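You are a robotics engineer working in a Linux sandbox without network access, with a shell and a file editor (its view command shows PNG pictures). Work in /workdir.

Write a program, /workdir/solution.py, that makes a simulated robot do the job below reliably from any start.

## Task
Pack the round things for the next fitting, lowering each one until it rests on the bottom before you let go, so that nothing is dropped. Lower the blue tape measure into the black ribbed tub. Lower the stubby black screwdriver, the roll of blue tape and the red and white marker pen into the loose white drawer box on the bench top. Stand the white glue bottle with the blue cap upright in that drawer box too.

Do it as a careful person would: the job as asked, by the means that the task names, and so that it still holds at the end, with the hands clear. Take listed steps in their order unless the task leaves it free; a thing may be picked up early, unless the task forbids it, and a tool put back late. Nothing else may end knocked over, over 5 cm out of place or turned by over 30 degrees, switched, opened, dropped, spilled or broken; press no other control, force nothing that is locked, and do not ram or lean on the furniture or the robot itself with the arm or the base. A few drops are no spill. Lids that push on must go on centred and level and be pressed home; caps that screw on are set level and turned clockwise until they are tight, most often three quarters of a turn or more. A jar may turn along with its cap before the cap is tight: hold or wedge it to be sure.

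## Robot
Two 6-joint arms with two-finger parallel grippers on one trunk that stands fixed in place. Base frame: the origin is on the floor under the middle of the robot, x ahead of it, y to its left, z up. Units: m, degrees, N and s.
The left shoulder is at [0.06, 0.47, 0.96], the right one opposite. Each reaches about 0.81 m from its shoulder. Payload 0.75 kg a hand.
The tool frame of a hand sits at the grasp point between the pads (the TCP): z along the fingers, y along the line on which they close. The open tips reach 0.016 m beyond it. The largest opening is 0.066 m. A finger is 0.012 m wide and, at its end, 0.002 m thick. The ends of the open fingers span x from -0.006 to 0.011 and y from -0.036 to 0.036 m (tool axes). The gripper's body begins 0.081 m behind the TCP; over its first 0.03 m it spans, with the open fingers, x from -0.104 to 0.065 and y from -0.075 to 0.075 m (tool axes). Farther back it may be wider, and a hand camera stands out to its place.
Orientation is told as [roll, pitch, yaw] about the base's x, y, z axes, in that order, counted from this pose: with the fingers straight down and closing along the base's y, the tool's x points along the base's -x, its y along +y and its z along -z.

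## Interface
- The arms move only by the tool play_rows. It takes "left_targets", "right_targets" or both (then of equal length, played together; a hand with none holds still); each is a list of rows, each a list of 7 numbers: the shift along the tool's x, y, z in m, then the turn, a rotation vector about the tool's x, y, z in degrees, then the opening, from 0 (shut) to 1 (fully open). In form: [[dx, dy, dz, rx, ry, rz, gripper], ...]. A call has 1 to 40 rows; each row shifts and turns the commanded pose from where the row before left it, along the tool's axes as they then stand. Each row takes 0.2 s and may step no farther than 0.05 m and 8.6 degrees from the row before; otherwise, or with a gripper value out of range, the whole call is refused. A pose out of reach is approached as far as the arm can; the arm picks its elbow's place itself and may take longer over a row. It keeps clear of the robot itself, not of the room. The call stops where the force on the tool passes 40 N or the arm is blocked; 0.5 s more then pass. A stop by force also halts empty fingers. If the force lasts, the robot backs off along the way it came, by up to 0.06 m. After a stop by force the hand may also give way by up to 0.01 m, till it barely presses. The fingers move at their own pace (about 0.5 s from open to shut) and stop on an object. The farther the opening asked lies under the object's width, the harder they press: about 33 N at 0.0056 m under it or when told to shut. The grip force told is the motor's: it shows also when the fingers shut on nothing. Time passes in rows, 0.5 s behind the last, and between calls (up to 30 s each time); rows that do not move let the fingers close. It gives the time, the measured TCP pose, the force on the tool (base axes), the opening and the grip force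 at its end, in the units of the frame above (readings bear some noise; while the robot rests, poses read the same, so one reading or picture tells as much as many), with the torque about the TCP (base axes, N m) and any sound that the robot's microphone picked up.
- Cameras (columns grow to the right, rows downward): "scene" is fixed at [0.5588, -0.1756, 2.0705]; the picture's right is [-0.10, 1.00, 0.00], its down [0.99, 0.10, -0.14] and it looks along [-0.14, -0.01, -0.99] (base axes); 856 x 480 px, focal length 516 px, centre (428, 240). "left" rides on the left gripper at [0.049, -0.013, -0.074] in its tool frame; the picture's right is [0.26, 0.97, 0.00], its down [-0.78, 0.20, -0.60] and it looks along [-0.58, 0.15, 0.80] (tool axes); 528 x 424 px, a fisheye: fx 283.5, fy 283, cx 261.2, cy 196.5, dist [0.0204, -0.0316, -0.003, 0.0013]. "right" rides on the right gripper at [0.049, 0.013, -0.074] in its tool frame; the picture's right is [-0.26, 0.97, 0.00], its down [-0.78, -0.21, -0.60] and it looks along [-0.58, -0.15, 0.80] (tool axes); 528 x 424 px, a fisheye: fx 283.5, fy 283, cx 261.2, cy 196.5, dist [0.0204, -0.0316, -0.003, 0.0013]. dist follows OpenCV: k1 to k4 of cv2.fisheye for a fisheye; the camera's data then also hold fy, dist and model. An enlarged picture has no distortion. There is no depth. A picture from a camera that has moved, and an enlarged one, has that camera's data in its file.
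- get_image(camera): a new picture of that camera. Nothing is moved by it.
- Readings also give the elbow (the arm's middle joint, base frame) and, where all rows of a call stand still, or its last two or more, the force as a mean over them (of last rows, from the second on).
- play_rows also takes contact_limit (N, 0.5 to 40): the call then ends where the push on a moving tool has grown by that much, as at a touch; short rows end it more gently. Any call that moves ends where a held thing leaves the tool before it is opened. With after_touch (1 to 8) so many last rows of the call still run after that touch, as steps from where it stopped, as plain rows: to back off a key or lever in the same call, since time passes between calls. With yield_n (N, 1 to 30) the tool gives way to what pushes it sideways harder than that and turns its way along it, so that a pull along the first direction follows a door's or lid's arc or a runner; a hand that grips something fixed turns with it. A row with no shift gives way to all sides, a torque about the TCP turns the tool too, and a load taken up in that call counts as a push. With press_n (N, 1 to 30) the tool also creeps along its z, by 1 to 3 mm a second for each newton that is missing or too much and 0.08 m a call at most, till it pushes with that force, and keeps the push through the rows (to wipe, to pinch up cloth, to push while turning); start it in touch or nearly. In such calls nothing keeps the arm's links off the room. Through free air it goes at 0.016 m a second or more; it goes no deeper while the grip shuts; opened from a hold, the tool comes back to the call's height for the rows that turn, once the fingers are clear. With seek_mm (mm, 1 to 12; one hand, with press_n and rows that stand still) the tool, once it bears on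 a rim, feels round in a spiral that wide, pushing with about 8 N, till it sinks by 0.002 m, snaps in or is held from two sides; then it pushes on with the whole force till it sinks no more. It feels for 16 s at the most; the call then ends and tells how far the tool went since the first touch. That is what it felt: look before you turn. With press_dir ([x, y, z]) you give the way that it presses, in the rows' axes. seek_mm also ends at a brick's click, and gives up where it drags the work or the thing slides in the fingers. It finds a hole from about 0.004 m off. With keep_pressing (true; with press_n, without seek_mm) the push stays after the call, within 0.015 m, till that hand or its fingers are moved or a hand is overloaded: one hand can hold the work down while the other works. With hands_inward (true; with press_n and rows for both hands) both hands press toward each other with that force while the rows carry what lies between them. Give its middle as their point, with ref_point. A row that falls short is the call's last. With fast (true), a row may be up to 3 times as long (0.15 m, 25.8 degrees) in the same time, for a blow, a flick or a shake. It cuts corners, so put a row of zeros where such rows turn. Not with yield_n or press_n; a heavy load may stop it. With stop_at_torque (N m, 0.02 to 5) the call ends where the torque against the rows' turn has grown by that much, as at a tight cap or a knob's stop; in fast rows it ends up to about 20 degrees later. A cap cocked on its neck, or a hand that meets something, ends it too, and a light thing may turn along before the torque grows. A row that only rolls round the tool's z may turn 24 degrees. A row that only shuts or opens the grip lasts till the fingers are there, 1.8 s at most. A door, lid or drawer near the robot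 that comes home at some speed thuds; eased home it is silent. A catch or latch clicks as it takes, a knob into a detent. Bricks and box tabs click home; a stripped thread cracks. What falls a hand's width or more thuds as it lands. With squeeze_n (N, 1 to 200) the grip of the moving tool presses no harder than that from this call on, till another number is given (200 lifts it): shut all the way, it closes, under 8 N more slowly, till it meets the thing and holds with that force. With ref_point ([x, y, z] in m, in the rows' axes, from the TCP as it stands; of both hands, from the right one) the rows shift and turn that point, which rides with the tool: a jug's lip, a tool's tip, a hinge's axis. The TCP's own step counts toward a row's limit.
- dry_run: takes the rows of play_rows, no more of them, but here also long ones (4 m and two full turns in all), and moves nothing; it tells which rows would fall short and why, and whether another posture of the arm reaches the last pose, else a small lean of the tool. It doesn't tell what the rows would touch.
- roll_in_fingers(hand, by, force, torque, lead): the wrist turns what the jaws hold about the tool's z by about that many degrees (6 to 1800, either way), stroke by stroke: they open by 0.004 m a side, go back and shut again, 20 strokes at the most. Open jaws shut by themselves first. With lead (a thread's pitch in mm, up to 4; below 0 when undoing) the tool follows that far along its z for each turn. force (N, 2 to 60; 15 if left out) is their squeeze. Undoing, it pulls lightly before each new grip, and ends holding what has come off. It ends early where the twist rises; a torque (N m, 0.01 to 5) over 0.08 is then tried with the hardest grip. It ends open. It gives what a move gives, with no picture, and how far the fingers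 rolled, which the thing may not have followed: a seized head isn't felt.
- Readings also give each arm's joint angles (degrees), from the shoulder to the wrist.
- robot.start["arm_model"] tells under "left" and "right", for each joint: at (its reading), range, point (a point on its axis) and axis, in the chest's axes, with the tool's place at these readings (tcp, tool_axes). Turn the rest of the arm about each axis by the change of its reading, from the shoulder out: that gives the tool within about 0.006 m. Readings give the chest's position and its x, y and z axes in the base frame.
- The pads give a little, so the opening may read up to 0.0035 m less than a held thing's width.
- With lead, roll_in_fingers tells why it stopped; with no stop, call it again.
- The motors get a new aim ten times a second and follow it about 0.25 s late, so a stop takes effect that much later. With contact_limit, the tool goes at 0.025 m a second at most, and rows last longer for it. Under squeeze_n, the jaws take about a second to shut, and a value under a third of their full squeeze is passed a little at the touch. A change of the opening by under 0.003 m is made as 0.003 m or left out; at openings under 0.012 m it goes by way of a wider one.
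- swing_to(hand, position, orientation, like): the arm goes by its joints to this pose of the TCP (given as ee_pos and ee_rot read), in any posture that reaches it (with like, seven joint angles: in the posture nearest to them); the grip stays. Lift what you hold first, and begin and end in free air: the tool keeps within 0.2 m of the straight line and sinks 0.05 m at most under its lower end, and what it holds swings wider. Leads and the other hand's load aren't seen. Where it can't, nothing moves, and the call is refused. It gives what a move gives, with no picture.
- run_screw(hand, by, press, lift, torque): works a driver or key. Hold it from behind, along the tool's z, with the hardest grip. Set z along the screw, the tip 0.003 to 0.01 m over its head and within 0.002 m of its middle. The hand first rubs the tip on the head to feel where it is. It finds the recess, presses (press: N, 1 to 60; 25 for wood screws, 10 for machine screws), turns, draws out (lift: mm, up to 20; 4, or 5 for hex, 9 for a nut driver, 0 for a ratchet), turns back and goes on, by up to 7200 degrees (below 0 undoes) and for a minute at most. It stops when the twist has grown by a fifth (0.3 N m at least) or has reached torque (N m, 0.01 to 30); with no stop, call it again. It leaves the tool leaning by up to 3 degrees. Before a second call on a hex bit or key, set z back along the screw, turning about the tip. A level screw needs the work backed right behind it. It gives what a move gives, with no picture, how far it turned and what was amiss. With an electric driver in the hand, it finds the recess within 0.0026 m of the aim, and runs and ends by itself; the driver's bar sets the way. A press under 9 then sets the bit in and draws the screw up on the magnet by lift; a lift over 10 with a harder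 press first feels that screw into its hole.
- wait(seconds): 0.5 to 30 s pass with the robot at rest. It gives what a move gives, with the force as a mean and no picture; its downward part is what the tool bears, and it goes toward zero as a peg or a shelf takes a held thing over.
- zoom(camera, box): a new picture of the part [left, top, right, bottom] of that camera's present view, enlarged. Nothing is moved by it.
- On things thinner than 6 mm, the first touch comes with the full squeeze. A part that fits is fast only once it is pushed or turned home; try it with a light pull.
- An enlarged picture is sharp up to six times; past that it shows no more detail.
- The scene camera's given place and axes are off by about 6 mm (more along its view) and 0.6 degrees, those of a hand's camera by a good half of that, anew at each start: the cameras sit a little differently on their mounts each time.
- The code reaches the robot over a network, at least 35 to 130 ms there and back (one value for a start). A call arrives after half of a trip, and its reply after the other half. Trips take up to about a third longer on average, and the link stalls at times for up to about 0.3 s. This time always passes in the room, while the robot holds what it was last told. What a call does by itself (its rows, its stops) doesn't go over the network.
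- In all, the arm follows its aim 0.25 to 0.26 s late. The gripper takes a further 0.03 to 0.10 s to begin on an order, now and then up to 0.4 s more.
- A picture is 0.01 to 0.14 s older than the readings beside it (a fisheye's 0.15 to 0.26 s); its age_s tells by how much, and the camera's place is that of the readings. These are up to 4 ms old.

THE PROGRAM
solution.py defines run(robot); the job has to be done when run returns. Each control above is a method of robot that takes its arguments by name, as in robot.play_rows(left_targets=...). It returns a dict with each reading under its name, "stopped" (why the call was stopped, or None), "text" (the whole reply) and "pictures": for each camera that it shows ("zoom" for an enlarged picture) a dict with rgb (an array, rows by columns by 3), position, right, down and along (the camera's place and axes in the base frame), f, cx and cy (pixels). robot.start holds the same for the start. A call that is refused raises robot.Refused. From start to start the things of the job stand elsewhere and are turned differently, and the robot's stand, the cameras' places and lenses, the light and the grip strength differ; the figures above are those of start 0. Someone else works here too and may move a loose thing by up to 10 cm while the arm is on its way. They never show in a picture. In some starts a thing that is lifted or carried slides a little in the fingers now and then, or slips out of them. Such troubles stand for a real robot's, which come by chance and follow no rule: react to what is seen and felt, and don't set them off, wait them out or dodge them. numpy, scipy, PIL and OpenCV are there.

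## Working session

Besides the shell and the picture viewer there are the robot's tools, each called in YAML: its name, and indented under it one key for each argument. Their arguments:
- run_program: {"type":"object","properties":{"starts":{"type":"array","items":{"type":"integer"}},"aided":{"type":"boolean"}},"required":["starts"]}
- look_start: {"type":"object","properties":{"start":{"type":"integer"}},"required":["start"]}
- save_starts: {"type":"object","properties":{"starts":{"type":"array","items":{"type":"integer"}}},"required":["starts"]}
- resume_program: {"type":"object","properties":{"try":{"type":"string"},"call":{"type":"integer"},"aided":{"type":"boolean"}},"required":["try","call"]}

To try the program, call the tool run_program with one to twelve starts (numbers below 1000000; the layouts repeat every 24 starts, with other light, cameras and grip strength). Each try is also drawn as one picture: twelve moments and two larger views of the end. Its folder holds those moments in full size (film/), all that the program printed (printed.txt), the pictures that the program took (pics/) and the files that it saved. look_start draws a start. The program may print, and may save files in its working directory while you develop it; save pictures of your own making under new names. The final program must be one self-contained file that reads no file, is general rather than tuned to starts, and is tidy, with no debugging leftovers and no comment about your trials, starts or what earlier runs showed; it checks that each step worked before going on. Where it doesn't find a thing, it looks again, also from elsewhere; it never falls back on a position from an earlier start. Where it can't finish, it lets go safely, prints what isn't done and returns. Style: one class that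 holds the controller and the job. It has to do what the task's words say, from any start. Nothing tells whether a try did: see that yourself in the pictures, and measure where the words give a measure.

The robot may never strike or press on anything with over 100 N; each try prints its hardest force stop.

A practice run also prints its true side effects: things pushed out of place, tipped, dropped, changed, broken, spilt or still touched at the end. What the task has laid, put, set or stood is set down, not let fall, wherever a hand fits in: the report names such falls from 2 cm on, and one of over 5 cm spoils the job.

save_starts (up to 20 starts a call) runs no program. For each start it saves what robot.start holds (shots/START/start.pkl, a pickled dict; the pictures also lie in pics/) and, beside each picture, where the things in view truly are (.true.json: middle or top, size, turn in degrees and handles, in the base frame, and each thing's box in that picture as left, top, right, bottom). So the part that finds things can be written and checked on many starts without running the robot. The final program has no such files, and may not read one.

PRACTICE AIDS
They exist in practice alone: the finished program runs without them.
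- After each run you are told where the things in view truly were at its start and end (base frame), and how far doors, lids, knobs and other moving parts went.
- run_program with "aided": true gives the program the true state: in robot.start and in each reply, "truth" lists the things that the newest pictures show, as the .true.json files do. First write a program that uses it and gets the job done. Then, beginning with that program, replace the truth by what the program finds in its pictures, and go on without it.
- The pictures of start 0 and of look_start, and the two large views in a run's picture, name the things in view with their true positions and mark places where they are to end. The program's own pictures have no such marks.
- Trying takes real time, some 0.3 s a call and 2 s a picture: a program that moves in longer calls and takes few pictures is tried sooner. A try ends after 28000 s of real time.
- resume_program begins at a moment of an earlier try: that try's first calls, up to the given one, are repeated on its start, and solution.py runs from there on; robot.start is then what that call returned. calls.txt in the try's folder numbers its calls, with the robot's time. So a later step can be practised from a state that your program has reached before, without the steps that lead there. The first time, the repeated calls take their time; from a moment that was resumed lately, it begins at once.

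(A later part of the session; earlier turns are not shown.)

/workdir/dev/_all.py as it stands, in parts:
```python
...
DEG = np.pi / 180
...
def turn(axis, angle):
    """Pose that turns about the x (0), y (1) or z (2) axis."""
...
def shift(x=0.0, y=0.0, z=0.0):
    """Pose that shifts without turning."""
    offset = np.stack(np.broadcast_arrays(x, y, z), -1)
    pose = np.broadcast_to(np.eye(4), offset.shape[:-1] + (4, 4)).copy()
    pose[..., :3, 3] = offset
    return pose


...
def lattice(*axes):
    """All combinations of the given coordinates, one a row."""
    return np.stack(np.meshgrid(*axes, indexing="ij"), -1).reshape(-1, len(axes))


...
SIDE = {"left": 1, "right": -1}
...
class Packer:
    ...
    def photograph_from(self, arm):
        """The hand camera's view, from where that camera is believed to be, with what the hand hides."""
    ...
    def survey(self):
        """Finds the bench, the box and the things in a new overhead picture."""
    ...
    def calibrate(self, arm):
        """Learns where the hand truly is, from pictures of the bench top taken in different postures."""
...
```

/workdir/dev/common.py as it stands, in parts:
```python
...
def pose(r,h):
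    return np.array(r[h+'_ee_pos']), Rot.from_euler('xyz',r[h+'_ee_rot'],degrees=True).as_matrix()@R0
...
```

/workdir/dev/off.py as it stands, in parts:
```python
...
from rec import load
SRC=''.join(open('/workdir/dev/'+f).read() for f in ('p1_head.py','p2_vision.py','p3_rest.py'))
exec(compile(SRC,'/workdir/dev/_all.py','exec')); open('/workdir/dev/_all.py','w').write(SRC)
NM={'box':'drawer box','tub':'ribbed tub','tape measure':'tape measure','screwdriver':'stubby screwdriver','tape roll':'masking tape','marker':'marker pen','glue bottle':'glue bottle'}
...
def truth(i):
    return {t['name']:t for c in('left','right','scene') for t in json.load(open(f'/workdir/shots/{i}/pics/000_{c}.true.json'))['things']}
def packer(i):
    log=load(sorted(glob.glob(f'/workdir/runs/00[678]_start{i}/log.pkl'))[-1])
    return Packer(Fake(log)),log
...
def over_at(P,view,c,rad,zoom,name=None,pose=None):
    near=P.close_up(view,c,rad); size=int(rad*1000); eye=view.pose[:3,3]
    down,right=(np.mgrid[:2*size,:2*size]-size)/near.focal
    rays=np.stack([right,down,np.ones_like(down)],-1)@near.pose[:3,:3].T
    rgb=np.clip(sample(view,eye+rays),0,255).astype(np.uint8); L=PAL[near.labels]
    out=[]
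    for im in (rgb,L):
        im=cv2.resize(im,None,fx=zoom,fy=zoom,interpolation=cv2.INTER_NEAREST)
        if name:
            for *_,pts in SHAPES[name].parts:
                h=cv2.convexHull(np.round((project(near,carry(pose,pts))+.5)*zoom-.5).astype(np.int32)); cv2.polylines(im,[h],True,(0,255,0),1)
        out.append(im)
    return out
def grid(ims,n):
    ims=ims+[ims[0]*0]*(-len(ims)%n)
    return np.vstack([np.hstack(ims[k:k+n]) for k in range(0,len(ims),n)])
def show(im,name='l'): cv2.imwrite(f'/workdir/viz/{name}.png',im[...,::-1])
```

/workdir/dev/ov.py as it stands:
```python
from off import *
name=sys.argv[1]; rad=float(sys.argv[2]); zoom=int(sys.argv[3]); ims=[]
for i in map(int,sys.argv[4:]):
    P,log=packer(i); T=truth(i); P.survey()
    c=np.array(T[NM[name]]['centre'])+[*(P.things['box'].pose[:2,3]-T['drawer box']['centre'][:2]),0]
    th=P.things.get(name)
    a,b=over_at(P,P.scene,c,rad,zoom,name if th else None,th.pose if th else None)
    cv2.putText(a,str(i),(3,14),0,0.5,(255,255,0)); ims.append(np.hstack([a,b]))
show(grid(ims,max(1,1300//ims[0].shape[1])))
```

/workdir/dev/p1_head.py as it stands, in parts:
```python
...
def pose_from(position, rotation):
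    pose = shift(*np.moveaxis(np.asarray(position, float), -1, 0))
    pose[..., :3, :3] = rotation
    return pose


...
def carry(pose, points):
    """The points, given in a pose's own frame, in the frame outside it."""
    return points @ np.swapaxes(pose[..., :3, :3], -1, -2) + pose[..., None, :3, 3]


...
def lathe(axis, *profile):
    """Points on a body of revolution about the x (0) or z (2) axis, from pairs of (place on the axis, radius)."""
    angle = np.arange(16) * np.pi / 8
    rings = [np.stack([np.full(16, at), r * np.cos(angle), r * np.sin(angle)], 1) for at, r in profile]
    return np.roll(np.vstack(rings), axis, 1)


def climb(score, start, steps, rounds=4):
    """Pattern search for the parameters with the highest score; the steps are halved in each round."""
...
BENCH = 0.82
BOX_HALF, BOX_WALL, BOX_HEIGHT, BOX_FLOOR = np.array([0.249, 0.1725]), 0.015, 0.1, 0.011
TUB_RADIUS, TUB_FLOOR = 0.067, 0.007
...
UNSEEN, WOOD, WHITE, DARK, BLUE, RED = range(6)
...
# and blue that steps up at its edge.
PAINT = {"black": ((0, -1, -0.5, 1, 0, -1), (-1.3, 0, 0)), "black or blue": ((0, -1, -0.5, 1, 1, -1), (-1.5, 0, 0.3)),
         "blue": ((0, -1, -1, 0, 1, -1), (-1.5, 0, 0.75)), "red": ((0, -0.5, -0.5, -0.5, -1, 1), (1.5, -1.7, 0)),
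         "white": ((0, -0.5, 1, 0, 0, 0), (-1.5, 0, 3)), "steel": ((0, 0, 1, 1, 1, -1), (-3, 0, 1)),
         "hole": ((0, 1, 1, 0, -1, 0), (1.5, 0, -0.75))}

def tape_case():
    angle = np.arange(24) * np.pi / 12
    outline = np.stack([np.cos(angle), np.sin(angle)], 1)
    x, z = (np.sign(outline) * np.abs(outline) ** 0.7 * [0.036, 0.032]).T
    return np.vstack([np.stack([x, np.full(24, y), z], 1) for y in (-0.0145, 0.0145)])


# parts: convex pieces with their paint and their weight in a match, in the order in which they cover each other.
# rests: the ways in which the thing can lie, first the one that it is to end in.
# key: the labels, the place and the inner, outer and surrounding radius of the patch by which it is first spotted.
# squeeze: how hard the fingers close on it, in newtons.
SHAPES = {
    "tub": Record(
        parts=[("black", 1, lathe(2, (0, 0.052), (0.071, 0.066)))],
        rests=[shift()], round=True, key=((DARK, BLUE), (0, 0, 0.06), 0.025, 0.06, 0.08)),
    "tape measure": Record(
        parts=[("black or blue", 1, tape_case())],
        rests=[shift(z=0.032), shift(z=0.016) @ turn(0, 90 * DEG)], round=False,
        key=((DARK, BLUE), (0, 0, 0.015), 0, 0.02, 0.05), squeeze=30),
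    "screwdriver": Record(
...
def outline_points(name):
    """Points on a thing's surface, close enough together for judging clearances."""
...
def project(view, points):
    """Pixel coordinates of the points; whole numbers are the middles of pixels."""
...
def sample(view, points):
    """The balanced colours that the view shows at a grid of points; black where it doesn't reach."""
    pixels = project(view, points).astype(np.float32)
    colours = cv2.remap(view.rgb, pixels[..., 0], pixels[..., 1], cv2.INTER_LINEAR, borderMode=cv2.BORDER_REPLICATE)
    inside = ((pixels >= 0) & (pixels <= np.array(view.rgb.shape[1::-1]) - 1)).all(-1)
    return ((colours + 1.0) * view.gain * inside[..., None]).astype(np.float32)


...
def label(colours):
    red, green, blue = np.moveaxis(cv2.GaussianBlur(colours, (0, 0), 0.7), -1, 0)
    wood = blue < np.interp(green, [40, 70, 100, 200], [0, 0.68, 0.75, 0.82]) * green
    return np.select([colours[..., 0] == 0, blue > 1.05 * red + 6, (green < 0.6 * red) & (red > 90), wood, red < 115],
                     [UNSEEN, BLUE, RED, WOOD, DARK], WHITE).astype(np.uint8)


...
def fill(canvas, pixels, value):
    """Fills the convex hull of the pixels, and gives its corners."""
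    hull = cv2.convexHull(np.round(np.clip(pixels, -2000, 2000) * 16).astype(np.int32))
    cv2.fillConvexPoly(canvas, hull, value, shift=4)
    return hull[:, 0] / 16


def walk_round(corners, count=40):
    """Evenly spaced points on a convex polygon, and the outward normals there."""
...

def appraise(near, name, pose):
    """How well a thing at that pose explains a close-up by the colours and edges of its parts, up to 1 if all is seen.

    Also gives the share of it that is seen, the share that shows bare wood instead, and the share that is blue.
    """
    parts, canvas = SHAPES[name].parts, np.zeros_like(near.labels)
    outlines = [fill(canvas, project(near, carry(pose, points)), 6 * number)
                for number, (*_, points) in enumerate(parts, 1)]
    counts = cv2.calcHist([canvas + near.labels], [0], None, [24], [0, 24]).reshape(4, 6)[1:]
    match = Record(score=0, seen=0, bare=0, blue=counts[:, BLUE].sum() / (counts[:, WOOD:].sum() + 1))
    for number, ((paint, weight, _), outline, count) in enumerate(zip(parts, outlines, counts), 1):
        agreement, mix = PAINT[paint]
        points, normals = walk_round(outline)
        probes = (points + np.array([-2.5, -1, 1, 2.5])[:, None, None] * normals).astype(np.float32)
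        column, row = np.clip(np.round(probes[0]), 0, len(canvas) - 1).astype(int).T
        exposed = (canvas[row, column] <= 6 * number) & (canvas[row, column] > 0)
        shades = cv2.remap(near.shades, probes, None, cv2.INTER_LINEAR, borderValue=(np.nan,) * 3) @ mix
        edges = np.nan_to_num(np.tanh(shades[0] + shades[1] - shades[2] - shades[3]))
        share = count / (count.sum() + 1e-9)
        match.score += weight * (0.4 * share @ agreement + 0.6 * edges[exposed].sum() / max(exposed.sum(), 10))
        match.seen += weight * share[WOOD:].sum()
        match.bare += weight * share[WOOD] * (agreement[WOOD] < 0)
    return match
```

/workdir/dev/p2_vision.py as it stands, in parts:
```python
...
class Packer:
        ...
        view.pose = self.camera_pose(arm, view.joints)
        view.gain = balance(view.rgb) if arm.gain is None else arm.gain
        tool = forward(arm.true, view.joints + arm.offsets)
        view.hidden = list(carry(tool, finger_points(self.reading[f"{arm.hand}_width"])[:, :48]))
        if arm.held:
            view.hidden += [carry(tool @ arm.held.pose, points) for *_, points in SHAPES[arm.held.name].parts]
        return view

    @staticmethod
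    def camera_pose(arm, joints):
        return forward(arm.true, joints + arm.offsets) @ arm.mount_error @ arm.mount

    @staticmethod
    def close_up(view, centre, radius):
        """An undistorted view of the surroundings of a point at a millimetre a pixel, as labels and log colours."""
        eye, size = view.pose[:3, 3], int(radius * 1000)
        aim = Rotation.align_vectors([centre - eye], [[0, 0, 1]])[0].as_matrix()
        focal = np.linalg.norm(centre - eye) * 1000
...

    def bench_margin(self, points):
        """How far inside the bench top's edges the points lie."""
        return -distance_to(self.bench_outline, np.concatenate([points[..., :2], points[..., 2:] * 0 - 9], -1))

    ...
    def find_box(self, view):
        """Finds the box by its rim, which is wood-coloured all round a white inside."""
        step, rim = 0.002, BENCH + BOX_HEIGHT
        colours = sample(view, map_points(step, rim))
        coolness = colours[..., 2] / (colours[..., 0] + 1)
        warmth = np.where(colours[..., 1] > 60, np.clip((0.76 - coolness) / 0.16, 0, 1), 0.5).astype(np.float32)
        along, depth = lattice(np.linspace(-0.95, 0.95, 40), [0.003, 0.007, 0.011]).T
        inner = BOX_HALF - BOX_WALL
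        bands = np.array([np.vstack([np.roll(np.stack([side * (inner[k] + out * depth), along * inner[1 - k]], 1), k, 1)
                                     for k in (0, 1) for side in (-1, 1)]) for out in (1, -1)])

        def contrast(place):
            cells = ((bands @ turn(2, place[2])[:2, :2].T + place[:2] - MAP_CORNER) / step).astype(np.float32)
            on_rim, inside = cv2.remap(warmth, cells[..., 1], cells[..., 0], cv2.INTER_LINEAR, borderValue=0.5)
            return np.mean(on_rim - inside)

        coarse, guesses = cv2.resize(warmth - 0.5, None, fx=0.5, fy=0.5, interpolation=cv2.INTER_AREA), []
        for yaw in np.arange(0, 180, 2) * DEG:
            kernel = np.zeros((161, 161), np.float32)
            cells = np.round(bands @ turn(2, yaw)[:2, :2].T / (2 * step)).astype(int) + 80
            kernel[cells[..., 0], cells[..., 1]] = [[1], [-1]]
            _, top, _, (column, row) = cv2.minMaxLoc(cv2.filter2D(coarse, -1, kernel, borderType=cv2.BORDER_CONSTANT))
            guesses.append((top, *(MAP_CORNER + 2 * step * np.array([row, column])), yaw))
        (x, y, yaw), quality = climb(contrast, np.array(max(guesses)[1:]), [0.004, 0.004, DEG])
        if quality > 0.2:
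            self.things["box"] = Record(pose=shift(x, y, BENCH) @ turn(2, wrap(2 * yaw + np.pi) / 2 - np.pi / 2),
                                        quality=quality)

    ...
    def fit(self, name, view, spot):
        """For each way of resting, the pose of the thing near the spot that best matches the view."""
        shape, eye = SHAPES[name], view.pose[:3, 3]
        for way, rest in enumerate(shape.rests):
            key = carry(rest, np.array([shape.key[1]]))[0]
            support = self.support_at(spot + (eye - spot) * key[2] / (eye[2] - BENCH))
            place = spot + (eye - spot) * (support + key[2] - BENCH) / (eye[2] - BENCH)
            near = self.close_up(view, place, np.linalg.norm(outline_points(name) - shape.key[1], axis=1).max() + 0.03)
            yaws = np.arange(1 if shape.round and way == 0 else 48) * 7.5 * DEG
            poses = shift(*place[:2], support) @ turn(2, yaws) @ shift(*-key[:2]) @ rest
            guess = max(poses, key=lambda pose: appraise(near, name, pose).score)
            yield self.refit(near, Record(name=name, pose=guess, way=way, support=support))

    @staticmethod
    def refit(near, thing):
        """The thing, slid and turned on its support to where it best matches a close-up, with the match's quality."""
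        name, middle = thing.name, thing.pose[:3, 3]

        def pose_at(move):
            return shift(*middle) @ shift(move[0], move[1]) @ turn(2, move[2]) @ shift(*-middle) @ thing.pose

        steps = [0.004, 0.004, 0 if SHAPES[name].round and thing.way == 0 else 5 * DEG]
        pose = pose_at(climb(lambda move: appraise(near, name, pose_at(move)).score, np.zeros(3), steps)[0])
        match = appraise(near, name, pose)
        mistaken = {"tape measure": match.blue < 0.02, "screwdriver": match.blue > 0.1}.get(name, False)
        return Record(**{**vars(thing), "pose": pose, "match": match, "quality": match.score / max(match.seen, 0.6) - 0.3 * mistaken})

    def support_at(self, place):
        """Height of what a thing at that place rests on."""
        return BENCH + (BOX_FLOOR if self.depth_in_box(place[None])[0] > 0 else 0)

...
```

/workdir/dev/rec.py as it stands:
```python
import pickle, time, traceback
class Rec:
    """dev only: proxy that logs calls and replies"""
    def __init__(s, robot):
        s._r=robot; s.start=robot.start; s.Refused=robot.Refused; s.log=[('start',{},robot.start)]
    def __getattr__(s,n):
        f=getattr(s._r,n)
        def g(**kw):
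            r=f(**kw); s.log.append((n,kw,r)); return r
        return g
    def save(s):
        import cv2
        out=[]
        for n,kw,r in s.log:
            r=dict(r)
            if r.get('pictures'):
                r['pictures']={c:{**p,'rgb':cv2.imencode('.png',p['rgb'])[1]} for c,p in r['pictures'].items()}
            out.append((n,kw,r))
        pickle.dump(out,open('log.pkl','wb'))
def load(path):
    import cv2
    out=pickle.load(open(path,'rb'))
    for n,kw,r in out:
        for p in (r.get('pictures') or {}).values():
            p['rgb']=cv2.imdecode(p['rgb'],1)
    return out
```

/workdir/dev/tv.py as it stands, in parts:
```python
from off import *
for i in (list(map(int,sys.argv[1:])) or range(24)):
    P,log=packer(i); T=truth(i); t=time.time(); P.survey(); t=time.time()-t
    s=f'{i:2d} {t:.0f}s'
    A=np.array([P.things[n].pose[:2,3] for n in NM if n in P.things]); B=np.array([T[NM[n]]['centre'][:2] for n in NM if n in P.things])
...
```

View /workdir/viz/l.png

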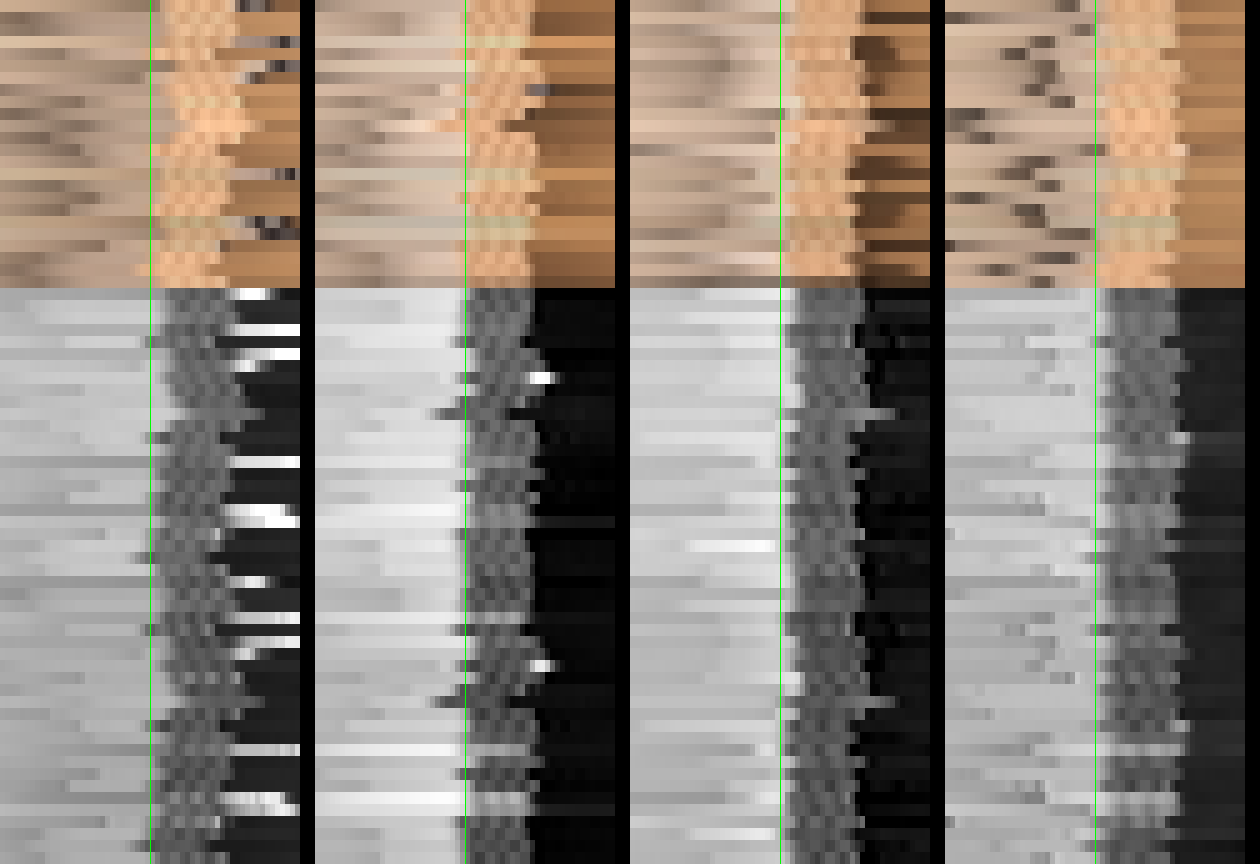

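```bash
cd /workdir/dev; python3 - <<'EOF'
s=open('p1_head.py').read()
s=s.replace("np.array([0.249, 0.1725]), 0.015, 0.1, 0.011","np.array([0.2525, 0.1725]), 0.0135, 0.1, 0.011")
s=s.replace('"black or blue": ((0, -1, -0.5, 1, 1, -1), (-1.5, 0, 0.3))','"black or blue": ((0, -0.5, 0, 1, 1, -1), (-1.5, 0, 0.3))')
a=s.index('def appraise(')
s=s[:a]+'''def appraise(near, name, pose):
    """How well a thing at that pose explains a close-up: its parts must have their colours and edges, and end there.

    The score is 1 at the best. With it come the shares of the thing that are seen, that show bare wood, and blue.
    """
    parts, canvas = SHAPES[name].parts, np.zeros_like(near.labels)
    outlines = [fill(canvas, project(near, carry(pose, points)), 6 * number)
                for number, (*_, points) in enumerate(parts, 1)]
    coded = canvas + near.labels
    counts = cv2.calcHist([coded], [0], None, [24], [0, 24]).reshape(4, 6)[1:]
    match = Record(score=0, seen=0, bare=0, blue=counts[:, BLUE].sum() / (counts[:, WOOD:].sum() + 1))
    for number, ((paint, weight, _), outline, count) in enumerate(zip(parts, outlines, counts), 1):
        agreement, mix = PAINT[paint]
        points, normals = walk_round(outline)
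        probes = (points + np.array([-2.5, -1, 1, 2.5, 6])[:, None, None] * normals).astype(np.float32)
        inside, *_, outside = cv2.remap(coded, probes, None, cv2.INTER_NEAREST)
        exposed = inside // 6 <= number
        shades = cv2.remap(near.shades, probes, None, cv2.INTER_LINEAR, borderValue=(np.nan,) * 3) @ mix
        edges = np.nan_to_num(np.tanh(shades[0] + shades[1] - shades[2] - shades[3])) - np.isin(outside, SHAPES[name].key[0])
        share = count / (count.sum() + 1e-9)
        match.score += weight * (0.4 * share @ agreement + 0.6 * edges[exposed].sum() / max(exposed.sum(), 10))
        match.seen += weight * share[WOOD:].sum()
        match.bare += weight * share[WOOD] * (agreement[WOOD] < 0)
    return match
'''
open('p1_head.py','w').write(s)
s=open('p2_vision.py').read()
a=s.index('    @staticmethod\n    def close_up('); b=s.index('    def bench_margin')
s=s[:a]+'''    def close_up(self, view, centre, radius, dark=False):
        """An undistorted view of the surroundings of a point at a millimetre a pixel, as labels and log colours.

        What the hand hides counts as unseen, and so does the dark floor beyond the bench if a dark thing is sought.
        """
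        eye, size = view.pose[:3, 3], int(radius * 1000)
        aim = Rotation.align_vectors([centre - eye], [[0, 0, 1]])[0].as_matrix()
        focal = np.linalg.norm(centre - eye) * 1000
        near = Record(pose=pose_from(eye, aim), dist=None, focal=focal, centre=size + 0.5)
        down, right = (np.mgrid[:2 * size, :2 * size] - size) / focal
        rays = np.stack([right, down, np.ones_like(down)], -1) @ aim.T
        colours = sample(view, eye + rays)
        near.labels, hidden = label(colours), np.zeros(down.shape, np.uint8)
        for points in view.hidden:
            fill(hidden, project(near, points), 1)
        near.labels[cv2.dilate(hidden, np.ones((9, 9), np.uint8)) > 0] = UNSEEN
        if dark:
            ground = eye + rays * (BENCH - eye[2]) / np.minimum(rays[..., 2:], -1e-3)
            near.labels[(self.bench_margin(ground) < 0.002) & (near.labels != BLUE)] = UNSEEN
        near.shades = np.log(cv2.GaussianBlur(colours, (0, 0), 0.6) + 10)
        near.shades[near.labels == UNSEEN] = np.nan
        return near

'''+s[b:]
s=s.replace('''            near = self.close_up(view, place, np.linalg.norm(outline_points(name) - shape.key[1], axis=1).max() + 0.03)
''','''            radius = np.linalg.norm(outline_points(name) - shape.key[1], axis=1).max() + 0.03
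            near = self.close_up(view, place, radius, DARK in shape.key[0])
''')
s=s.replace('''            guess = max(poses, key=lambda pose: appraise(near, name, pose).score)
            yield self.refit(near, Record(name=name, pose=guess, way=way, support=support))
''','''            for guess in sorted(poses, key=lambda pose: -appraise(near, name, pose).score)[:3]:
                yield self.refit(near, Record(name=name, pose=guess, way=way, support=support))
''')
s=s.replace('''        coolness = colours[..., 2] / (colours[..., 0] + 1)
        warmth = np.where(colours[..., 1] > 60, np.clip((0.76 - coolness) / 0.16, 0, 1), 0.5).astype(np.float32)
''','''        coolness = colours[..., 2] / (colours[..., 1] + 1e-3)
        warmth = np.where(colours[..., 0] > 100, np.clip((0.86 - coolness) / 0.09, 0, 1), 0.5).astype(np.float32)
''').replace("[0.003, 0.007, 0.011]","[0.002, 0.005, 0.009]")
open('p2_vision.py','w').write(s)
EOF
time python3 tv.py
```

```text
 0 3s| 0,-1 q85/ 0 | 0,-1 q75/ 6 | 1, 0, 2 q64/59 | 0, 1, 0 q77/54 | 1, 0 q91/ 0 |-2, 1, 0 q89/46 | 0, 0 q77/55 
 1 3s| 0,-2 q92/ 0 | 8, 1 q53/15 |173,-350,-2 q67/67 |-3, 1,-5 q88/46 |-1, 0 q91/ 0 |-3,-1, 0 q86/44 | 0, 1 q75/49 
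 2 4s| 0,-1 q88/ 0 |-1,-1 q70/-5 | 4, 3, 4 q82/65 | 1, 2, 1 q84/56 |-1,-1 q79/ 0 | 0, 0,-1 q85/27 | 0, 1 q72/39 
 3 3s| 0, 0 q86/ 0 | 0,-1 q60/ 0 |-2,-1,-4 q56/50 | 2, 1,-2 q86/57 | 0, 1 q93/ 0 | 2, 1,-1 q88/36 |-1, 0 q73/61 
 4 4s| 0, 1 q76/ 0 | 1,-1 q56/ 1 |-1, 0, 0 q80/54 | 1, 0, 0 q82/53 | 0, 0 q92/ 0 |-2, 0, 0 q90/47 | 1, 0 q70/47 
 5 4s|-1, 0 q85/ 0 | 7,-2 q57/ 6 |-1,-2,-2 q53/47 |-2, 2,-1 q81/51 | 0, 0 q88/ 0 |-3, 1,-1 q82/43 | 0, 1 q74/60 
 6 4s| 0,-1 q83/ 0 | 2, 0 q60/-3 | 2,-1, 4 q76/57 |-2, 1,-3 q85/55 | 0, 0 q88/ 0 |-2,-1,-1 q88/21 | 0, 1 q73/49 
 7 3s| 0,-1 q91/ 0 | tub ---- | 1, 0, 1 q86/76 |-1, 2,-3 q84/58 |-1, 1 q85/ 0 |-1,-2, 1 q89/35 | 1, 1 q69/31 
 8 3s| 1, 0 q87/ 0 |-1,-1 q58/ 0 | 0, 1, 0 q77/62 | 1, 0,-3 q80/53 | 0, 0 q84/ 0 | 0,-1,-2 q84/29 | 0, 1 q72/34 
 9 3s| 1,-2 q90/ 0 | 9, 3 q57/-3 | 0, 2, 0 q76/64 | 0, 2,-7 q78/47 |-1, 0 q86/ 0 | 0,-2, 0 q91/28 | 0, 1 q73/46 
10 3s|-1,-6 q91/ 0 | 6, 2 q56/29 |-1, 1, 0 q79/63 | 0, 1,-2 q58/52 |-1, 0 q81/ 0 |-2, 0,-1 q90/33 |-2, 3 q67/47 
11 3s| 1,-1 q93/ 0 | tub ---- |-1, 0,15 q62L/61 | 1, 2,-6 q79/48 | 0, 0 q81/ 0 |-1,-1,-1 q85/11 | 0, 1 q74/44 
12 3s| 0, 0 q89/ 0 | 1, 1 q83/-5 | 1,-2, 4 q74/53 |-1, 1, 0 q80/54 | 0, 0 q91/ 0 |-1, 0, 0 q94/47 | 0, 0 q73/45 
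13 3s|-1,-1 q90/ 0 | 0, 1 q60/ 0 | 2, 0,12 q70/58 |-1, 0, 0 q85/54 |-1, 0 q86/ 0 | 1, 1,-1 q92/47 | 0, 0 q70/42 
14 3s|-1, 0 q68/ 0 | 6,-2 q61/ 6 | 1, 0, 2 q62/44 |-1, 0, 1 q83/53 | 0, 0 q91/ 0 | 1, 0, 0 q85/34 | 0, 0 q71/54 
15 4s|-1,-1 q95/ 0 | tub ---- | 2, 2,-8 q67L/62 |-1,-2, 2 q68/53 | 0,-1 q85/ 0 |-1, 2,-1 q83/28 | 0, 0 q68/36 
16 3s|-1,-2 q92/ 0 | 8, 1 q57/-1 | 1, 1, 3 q76/70 | 0, 0, 1 q80/63 | 0, 0 q93/ 0 | 0, 0, 0 q91/48 | 0, 1 q74/57 
17 3s| 1, 1 q94/ 0 | 0,-1 q57/ 0 |-3, 1,-7 q69/59 | 2,-2, 3 q81/52 | 0, 0 q91/ 0 |-1, 1,-2 q88/28 | 0, 0 q73/49 
18 3s|-1, 1 q70/ 0 | 9,-1 q56/-1 | 1, 0, 0 q74/43 |-1, 0, 0 q83/55 | 0, 0 q91/ 0 | 0,-1, 0 q87/47 | 0, 1 q70/51 
19 3s|-1,-1 q76/ 0 | 0,-1 q82/ 0 | 2, 2,-2 q80/52 |-1,-1, 0 q81/56 | 0, 0 q90/ 0 | 0,-1, 0 q87/28 | 0, 1 q71/66 
20 3s| 0,-1 q79/ 0 | 4, 0 q61/ 5 |-1, 1, 1 q85/74 |-1, 0,-1 q85/56 |-2, 1 q92/ 0 |-2,-1,-1 q87/45 | 1, 1 q66/52 
21 3s| 0,-1 q84/ 0 | 6, 2 q57/ 6 | 1, 1,-1 q71/64 | 0,-1, 0 q84/53 | 0, 0 q88/ 0 | 0, 1,-1 q89/30 | 0, 0 q73/45 
22 3s| 0,-2 q79/ 0 | 3, 1 q53/ 3 | 0, 0, 0 q69/63 | 0, 2,-4 q79/51 |-2, 1 q91/ 0 |-3,-2, 0 q91/44 | 1, 1 q71/46 
23 3s| 0,-1 q79/ 0 |-1, 0 q56/-2 | 1, 1, 3 q76/57 |-3, 3,-6 q81/52 | 0, 1 q84/ 0 | 0,-1, 0 q91/46 | 0, 0 q69/36 
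real	1m21.730s
user	1m24.788s
sys	0m1.430s
```

```bash
cd /workdir/dev; sed -i 's/a,b=over_at(P,P.scene,c,rad,zoom,name if th else None,th.pose if th else None)/th=th or max([k for k in P.candidates if k.name==name],key=lambda k:k.quality); a,b=over_at(P,P.scene,c,rad,zoom,name,th.pose)/' ov.py; sed -i 's/near=P.close_up(view,c,rad);/near=P.close_up(view,c,rad,name and DARK in SHAPES[name].key[0]);/' off.py; python3 ov.py tub 0.1 1 1 7 9 11 15 0; cp ../viz/l.png ../viz/a.png; python3 ov.py "tape measure" 0.052 3 1 3 5 11 15 13 17 14
```

```text
(no output)
```

View /workdir/viz/a.png

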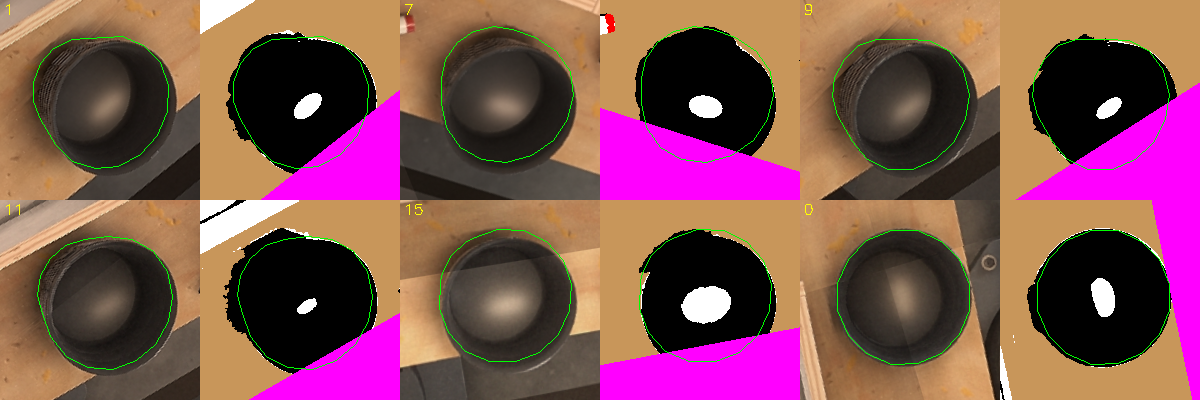

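View /workdir/viz/l.png

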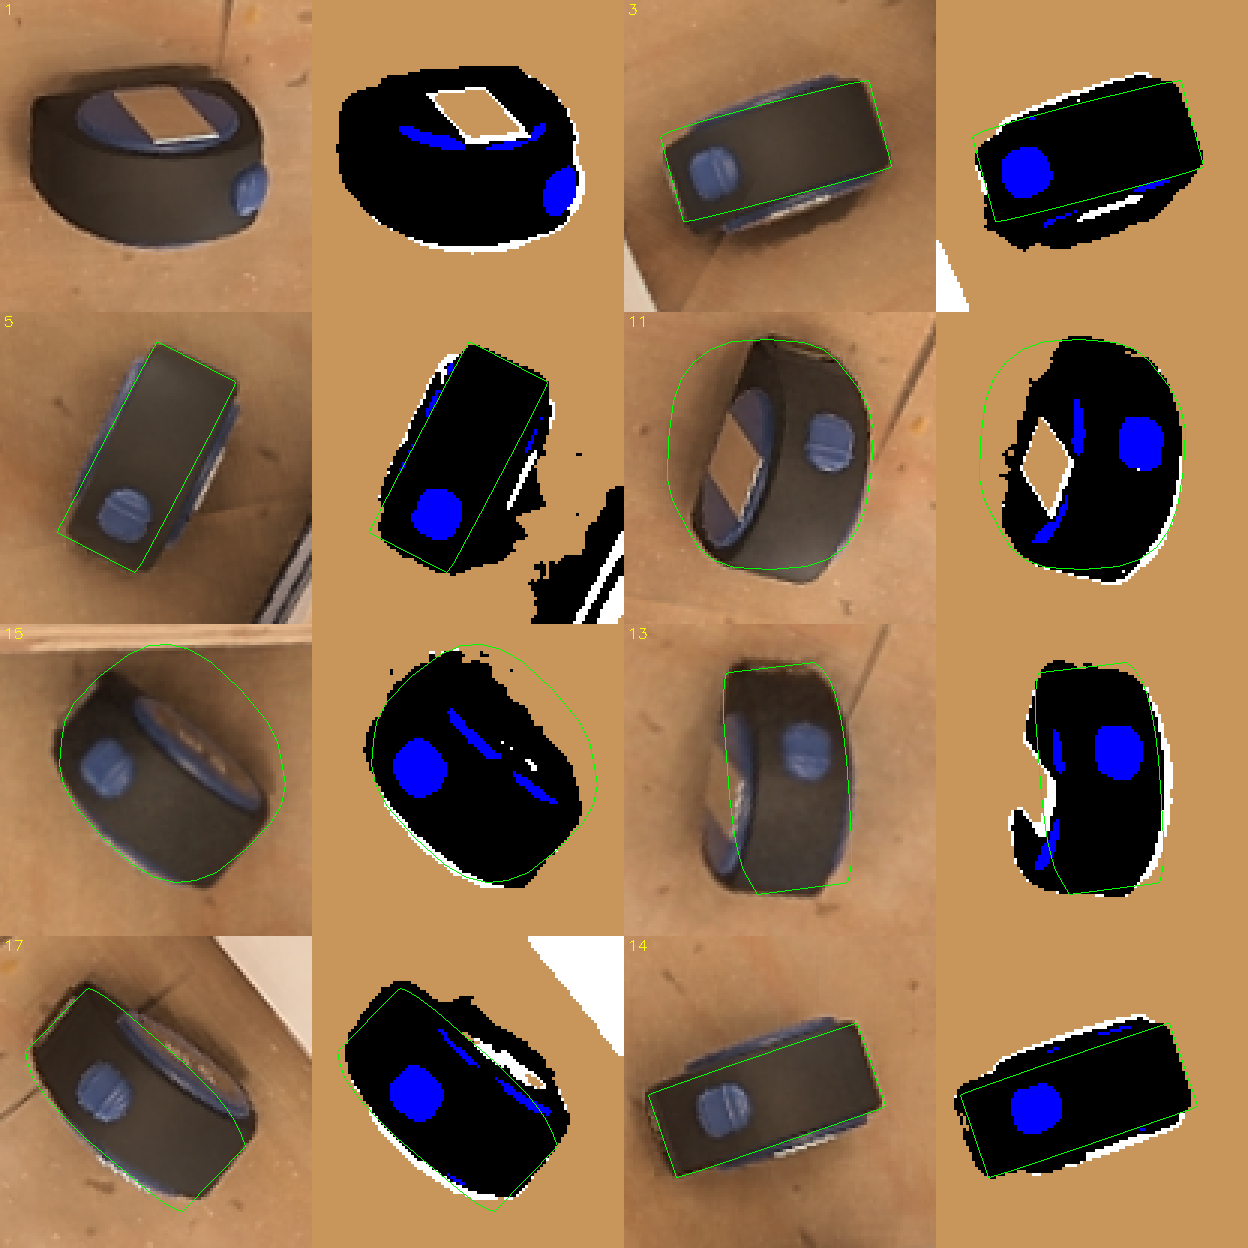

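```bash
cd /workdir/dev; cat >> off.py <<'EOF'
def calibrated(i):
    """Packer with survey and calibration from the log; cached. Returns P, views by hand"""
    P,log=packer(i); P.survey(); views={}
    f=f'/workdir/dev/cache/cal{i}.pkl'
    imgs={h:[r for n,k,r in log if n=='get_image' and k['camera']==h] for h in SIDE}
    for h,arm in P.arms.items():
        it=iter(imgs[h]); P.robot.get_image=lambda camera: next(it)
    if os.path.exists(f): P.arms=pickle.load(open(f,'rb'))
    else:
        tr=P.travel; P.travel=lambda *a,**k:None
        for h,arm in P.arms.items():
            it=iter(imgs[h]); P.robot.get_image=lambda camera: next(it); P.calibrate(arm)
        del P.travel; os.makedirs('/workdir/dev/cache',exist_ok=True); pickle.dump(P.arms,open(f,'wb'))
    for h,arm in P.arms.items():
        it=iter(imgs[h]); P.robot.get_image=lambda camera: next(it)
        views[h]=[P.photograph_from(arm) for _ in imgs[h]]
    return P,views
def to_scene(P,T):
    ns=[n for n in ('box','tape roll','marker','glue bottle','screwdriver') if n in P.things and np.linalg.norm(P.things[n].pose[:2,3]-T[NM[n]]['centre'][:2])<0.04]
    A=np.array([P.things[n].pose[:2,3] for n in ns]); B=np.array([T[NM[n]]['centre'][:2] for n in ns])
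    M,_=cv2.estimateAffinePartial2D(B,A,method=cv2.LMEDS)
    return lambda n: shift(*(M@[*T[NM[n]]['centre'][:2],1]),BENCH)@turn(2,T[NM[n]]['yaw']*DEG+np.arctan2(M[1,0],M[0,0]))
EOF
cat > tm.py <<'EOF'
from off import *
ims=[]
for i in (1,2,4,6,8,9,11,13):
    P,V=calibrated(i); T=truth(i); pose=to_scene(P,T)('tape measure')
    loc=[carry(np.linalg.inv(pose),v.pose[None,:3,3])[0] for v in V['right']]
    k=np.argmax([abs(l[1])/np.linalg.norm(l) if abs(project(v,pose[None,:3,3])[0]-[264,190]).max()<170 else 0 for l,v in zip(loc,V['right'])]); v=V['right'][k]
    sy=np.sign(loc[k][1])*0.014
    g=lattice(np.arange(0.085,-0.015,-0.00033),np.arange(-0.05,0.05,0.00033),[sy])[:,[1,2,0]]; n=int(round(len(g)**.5))
    im=np.clip(sample(v,carry(pose,g).reshape(n,n,3))*1.6,0,255).astype(np.uint8)
    for t in range(0,101,10): im[t*3:t*3+1,::4]=(0,255,0); im[::4,t*3:t*3+1]=(0,255,0)
    cv2.putText(im,f'{i} {sy}',(3,14),0,0.5,(255,255,0)); ims.append(im)
show(grid(ims,4))
EOF
python3 tm.py
```

```text
(no output)
```

View /workdir/viz/l.png

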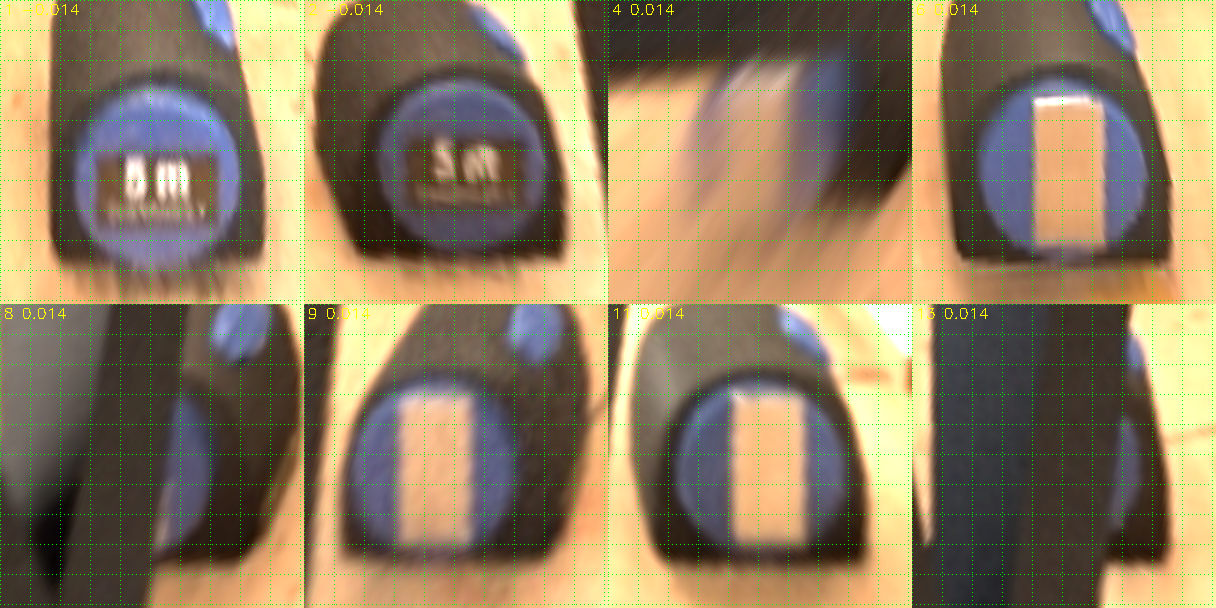

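```bash
cd /workdir/dev; python3 - <<'EOF'
s=open('p1_head.py').read()
a=s.index('def tape_case'); b=s.index('# parts: convex pieces')
s=s[:a]+'''def tape_case():
    """Points on the tape measure's case: an arch on a flat foot, with a disc on either side."""
    angle = np.arange(9) * np.pi / 8
    arch = np.stack([0.034 * np.cos(angle) - 0.001, 0.031 + 0.034 * np.sin(angle)], 1)
    x, z = np.vstack([arch, [[-0.035, 0.015], [-0.032, 0], [-0.01, 0], [0.013, 0], [0.036, 0], [0.036, 0.018]]]).T
    discs = carry(shift(z=0.03) @ turn(0, 90 * DEG), lathe(2, (-0.016, 0.025), (0.016, 0.025)))
    return np.vstack([np.stack([x, np.full(len(x), y), z], 1) for y in (-0.0135, 0.0135)] + [discs])


'''+s[b:]
s=s.replace('''        parts=[("black or blue", 1, tape_case())],
        rests=[shift(z=0.032), shift(z=0.016) @ turn(0, 90 * DEG)], round=False,
        key=((DARK, BLUE), (0, 0, 0.015), 0, 0.02, 0.05), squeeze=30),''','''        parts=[("black or blue", 0.75, tape_case()),
               ("blue", 0.25, carry(shift(0.017, 0, 0.06) @ turn(1, 30 * DEG), lathe(2, (0, 0.008), (0.003, 0.007))))],
        rests=[shift()], round=False, key=((DARK, BLUE), (0, 0, 0.04), 0, 0.02, 0.05), squeeze=30),''')
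s=s.replace("[40, 70, 100, 200], [0, 0.68, 0.75, 0.82]","[35, 50, 100, 200], [0.5, 0.72, 0.76, 0.82]")
s=s.replace('''        edges = np.nan_to_num(np.tanh(shades[0] + shades[1] - shades[2] - shades[3])) - np.isin(outside, SHAPES[name].key[0])
        share = count / (count.sum() + 1e-9)
        match.score += weight * (0.4 * share @ agreement + 0.6 * edges[exposed].sum() / max(exposed.sum(), 10))
''','''        edges = (np.tanh(shades[0] + shades[1] - shades[2] - shades[3]) - np.isin(outside, SHAPES[name].key[0]))[exposed]
        share = count / (count.sum() + 1e-9)
        match.score += weight * 0.4 * (share @ agreement) / max(share[WOOD:].sum(), 0.6)
        match.score += weight * 0.6 * np.nansum(edges) / max(np.isfinite(edges).sum(), 0.5 * len(edges), 10)
''')
s=s.replace("match = Record(score=0, seen=0, bare=0, blue=counts[:, BLUE].sum() / (counts[:, WOOD:].sum() + 1))","match = Record(score=0, seen=0, bare=0)")
s=s.replace("With it come the shares of the thing that are seen, that show bare wood, and blue.","With it come the shares of the thing that are seen, and that show bare wood instead.")
open('p1_head.py','w').write(s)
s=open('p2_vision.py').read()
a=s.index('        match = appraise(near, name, pose)'); b=s.index('    def support_at')
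s=s[:a]+'''        return Record(**{**vars(thing), "pose": pose, "quality": quality})

'''+s[b:]
s=s.replace('''        pose = pose_at(climb(lambda move: appraise(near, name, pose_at(move)).score, np.zeros(3), steps)[0])
        return Record(**{**vars(thing), "pose": pose, "quality": quality})''','''        move, quality = climb(lambda move: appraise(near, name, pose_at(move)).score, np.zeros(3), steps)
        return Record(**{**vars(thing), "pose": pose_at(move), "quality": quality})''')
open('p2_vision.py','w').write(s)
EOF
time python3 tv.py
```

```text
 0 3s| 0,-1 q85/ 0 | 0,-1 q86/-7 | 0, 0, 2 q67/38 | 1, 1, 0 q75/53 | 1, 0 q92/ 0 |-2, 1, 0 q89/46 | 0, 0 q76/54 
 1 3s| 0,-1 q92/ 0 | 6, 1 q72/-8 | tape m ---- |-2, 1,-5 q88/50 | 0, 0 q93/ 0 |-3,-1, 0 q86/43 | 0, 1 q74/49 
 2 3s| 0,-1 q88/ 0 | 0, 0 q83/-4 | 0,-3,-1 q76/47 | 1, 3, 0 q77/53 |-1,-1 q80/ 0 | 1, 1,-1 q85/ 7 | 0, 1 q72/38 
 3 3s| 0, 0 q86/ 0 | 0,-2 q70/-13 |-2,-1, 1 q69/33 | 1, 1,-2 q81/54 |-1, 0 q94/ 0 | 2, 1,-1 q88/36 | 0, 0 q73/61 
 4 3s| 0, 2 q76/ 0 |-1,-1 q73/ 1 |-1, 0, 0 q76/39 | 2, 0, 1 q77/54 | 0, 0 q94/ 0 |-2, 0, 0 q90/46 | 1, 0 q70/47 
 5 3s| 0, 0 q85/ 0 | 1,-1 q81/ 5 | 0, 0, 1 q64/32 | 0, 1,-2 q74/48 | 1,-1 q88/ 0 |-2, 0,-1 q82/43 | 0, 1 q74/60 
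 6 3s| 0, 0 q83/ 0 | 1, 0 q84/ 4 |-1, 0, 1 q73/44 |-1, 4,-3 q79/54 | 1, 0 q88/ 0 |-1, 0,-1 q88/21 | 0, 0 q73/49 
 7 3s| 1,-1 q91/ 0 | 7, 3 q69/-7 | 0,-1, 1 q76/39 | 0, 2,-4 q80/46 |-1, 0 q87/ 0 | 0,-2, 1 q89/46 | 0, 1 q69/28 
 8 3s| 0, 0 q87/ 0 |-1, 0 q79/ 0 | 0, 0, 0 q70/37 | 0, 1,-4 q76/50 | 0, 0 q85/ 0 | 0,-1,-2 q84/29 | 0, 1 q72/34 
 9 3s| 1,-1 q90/ 0 | 4, 1 q71/13 |-2,-2, 0 q76/45 | 0, 2,-6 q75/53 |-1, 1 q88/ 0 | 0,-1, 0 q91/28 |-1, 1 q72/45 
10 3s|-1,-4 q91/ 0 | 4, 0 q65/29 | tape m ---- |-1, 1,-2 q63/52 | 0, 0 q83/ 0 |-1, 0,-1 q90/33 |-2, 2 q66/46 
11 3s| 0, 0 q93/ 0 | 5, 4 q67/13 | 6,-4,20 q53/40 | 1, 4,-6 q77/52 | 0, 0 q83/ 0 | 0, 0,-1 q85/11 | 0, 0 q73/44 
12 3s| 0, 0 q89/ 0 | 0, 1 q88/-7 | 1,-2, 2 q71/40 | 0, 1, 0 q75/51 | 0, 0 q91/ 0 |-1, 0, 0 q94/47 | 0, 0 q73/45 
13 3s|-2,-1 q90/ 0 | 1, 1 q76/ 0 | 1,-2,10 q64/40 |-1, 0,-2 q79/51 | 0, 0 q87/ 0 | 1, 2,-1 q92/47 | 0, 0 q69/42 
14 3s| 0, 0 q68/ 0 |-1, 1 q80/-4 | 1, 0, 2 q65/33 | 0, 0, 2 q77/50 | 0, 0 q92/ 0 | 1, 0, 0 q85/34 | 0, 0 q71/54 
15 3s| 0, 1 q95/ 0 | 1, 0 q76/ 1 |-2,-1,-3 q69/40 | 1,-1, 2 q62/51 | 1,-1 q85/ 0 | 0, 2,-1 q83/28 |-1, 0 q68/36 
16 3s|-1,-2 q92/ 0 | 3, 1 q67/18 |-8, 0,-15 q51/42 |-1, 0, 3 q73/48 |-1, 0 q95/ 0 |-1, 0, 0 q91/48 | 0, 1 q74/57 
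17 3s| 0, 0 q94/ 0 | 0, 0 q78/ 2 |-3,-2,-2 q70/41 | 1,-1, 3 q77/53 | 1, 0 q93/ 0 |-1, 2,-2 q88/28 | 0,-1 q73/49 
18 3s|-1, 1 q70/ 0 |-1, 0 q77/ 1 | 0, 0,-2 q68/40 | 0, 0, 1 q78/54 | 1, 0 q91/ 0 | 0,-1, 0 q87/47 | 0, 0 q69/50 
19 3s| 0, 0 q76/ 0 | 1,-1 q85/-1 |-1, 1, 0 q72/33 | 0, 0,-1 q75/55 | 0, 0 q90/ 0 | 0,-2, 0 q86/27 | 0, 1 q71/66 
20 3s| 1,-1 q79/ 0 |-1, 1 q68/ 2 | 0, 1, 1 q76/51 | 0, 0, 0 q76/54 |-1, 0 q93/ 0 | 0,-1,-1 q87/45 | 1, 0 q65/51 
21 3s| 0, 0 q84/ 0 | 1, 0 q78/10 |-1,-4, 4 q65/36 | 0, 0, 0 q81/51 | 0, 0 q89/ 0 | 0, 1,-1 q89/30 | 0, 0 q73/45 
22 3s| 0,-1 q79/ 0 | 1, 1 q74/ 4 | 1,-3, 4 q64/43 | 1, 4,-4 q72/48 |-1, 1 q93/ 0 |-3,-1, 0 q91/46 | 1, 0 q71/46 
23 3s| 0, 0 q79/ 0 | 0, 0 q79/-2 | 0,-1, 0 q68/42 |-1, 1,-4 q78/50 | 0, 0 q85/ 0 | 0,-2, 0 q91/46 |-1, 1 q68/36 
real	1m6.461s
user	1m9.682s
sys	0m1.350s
```

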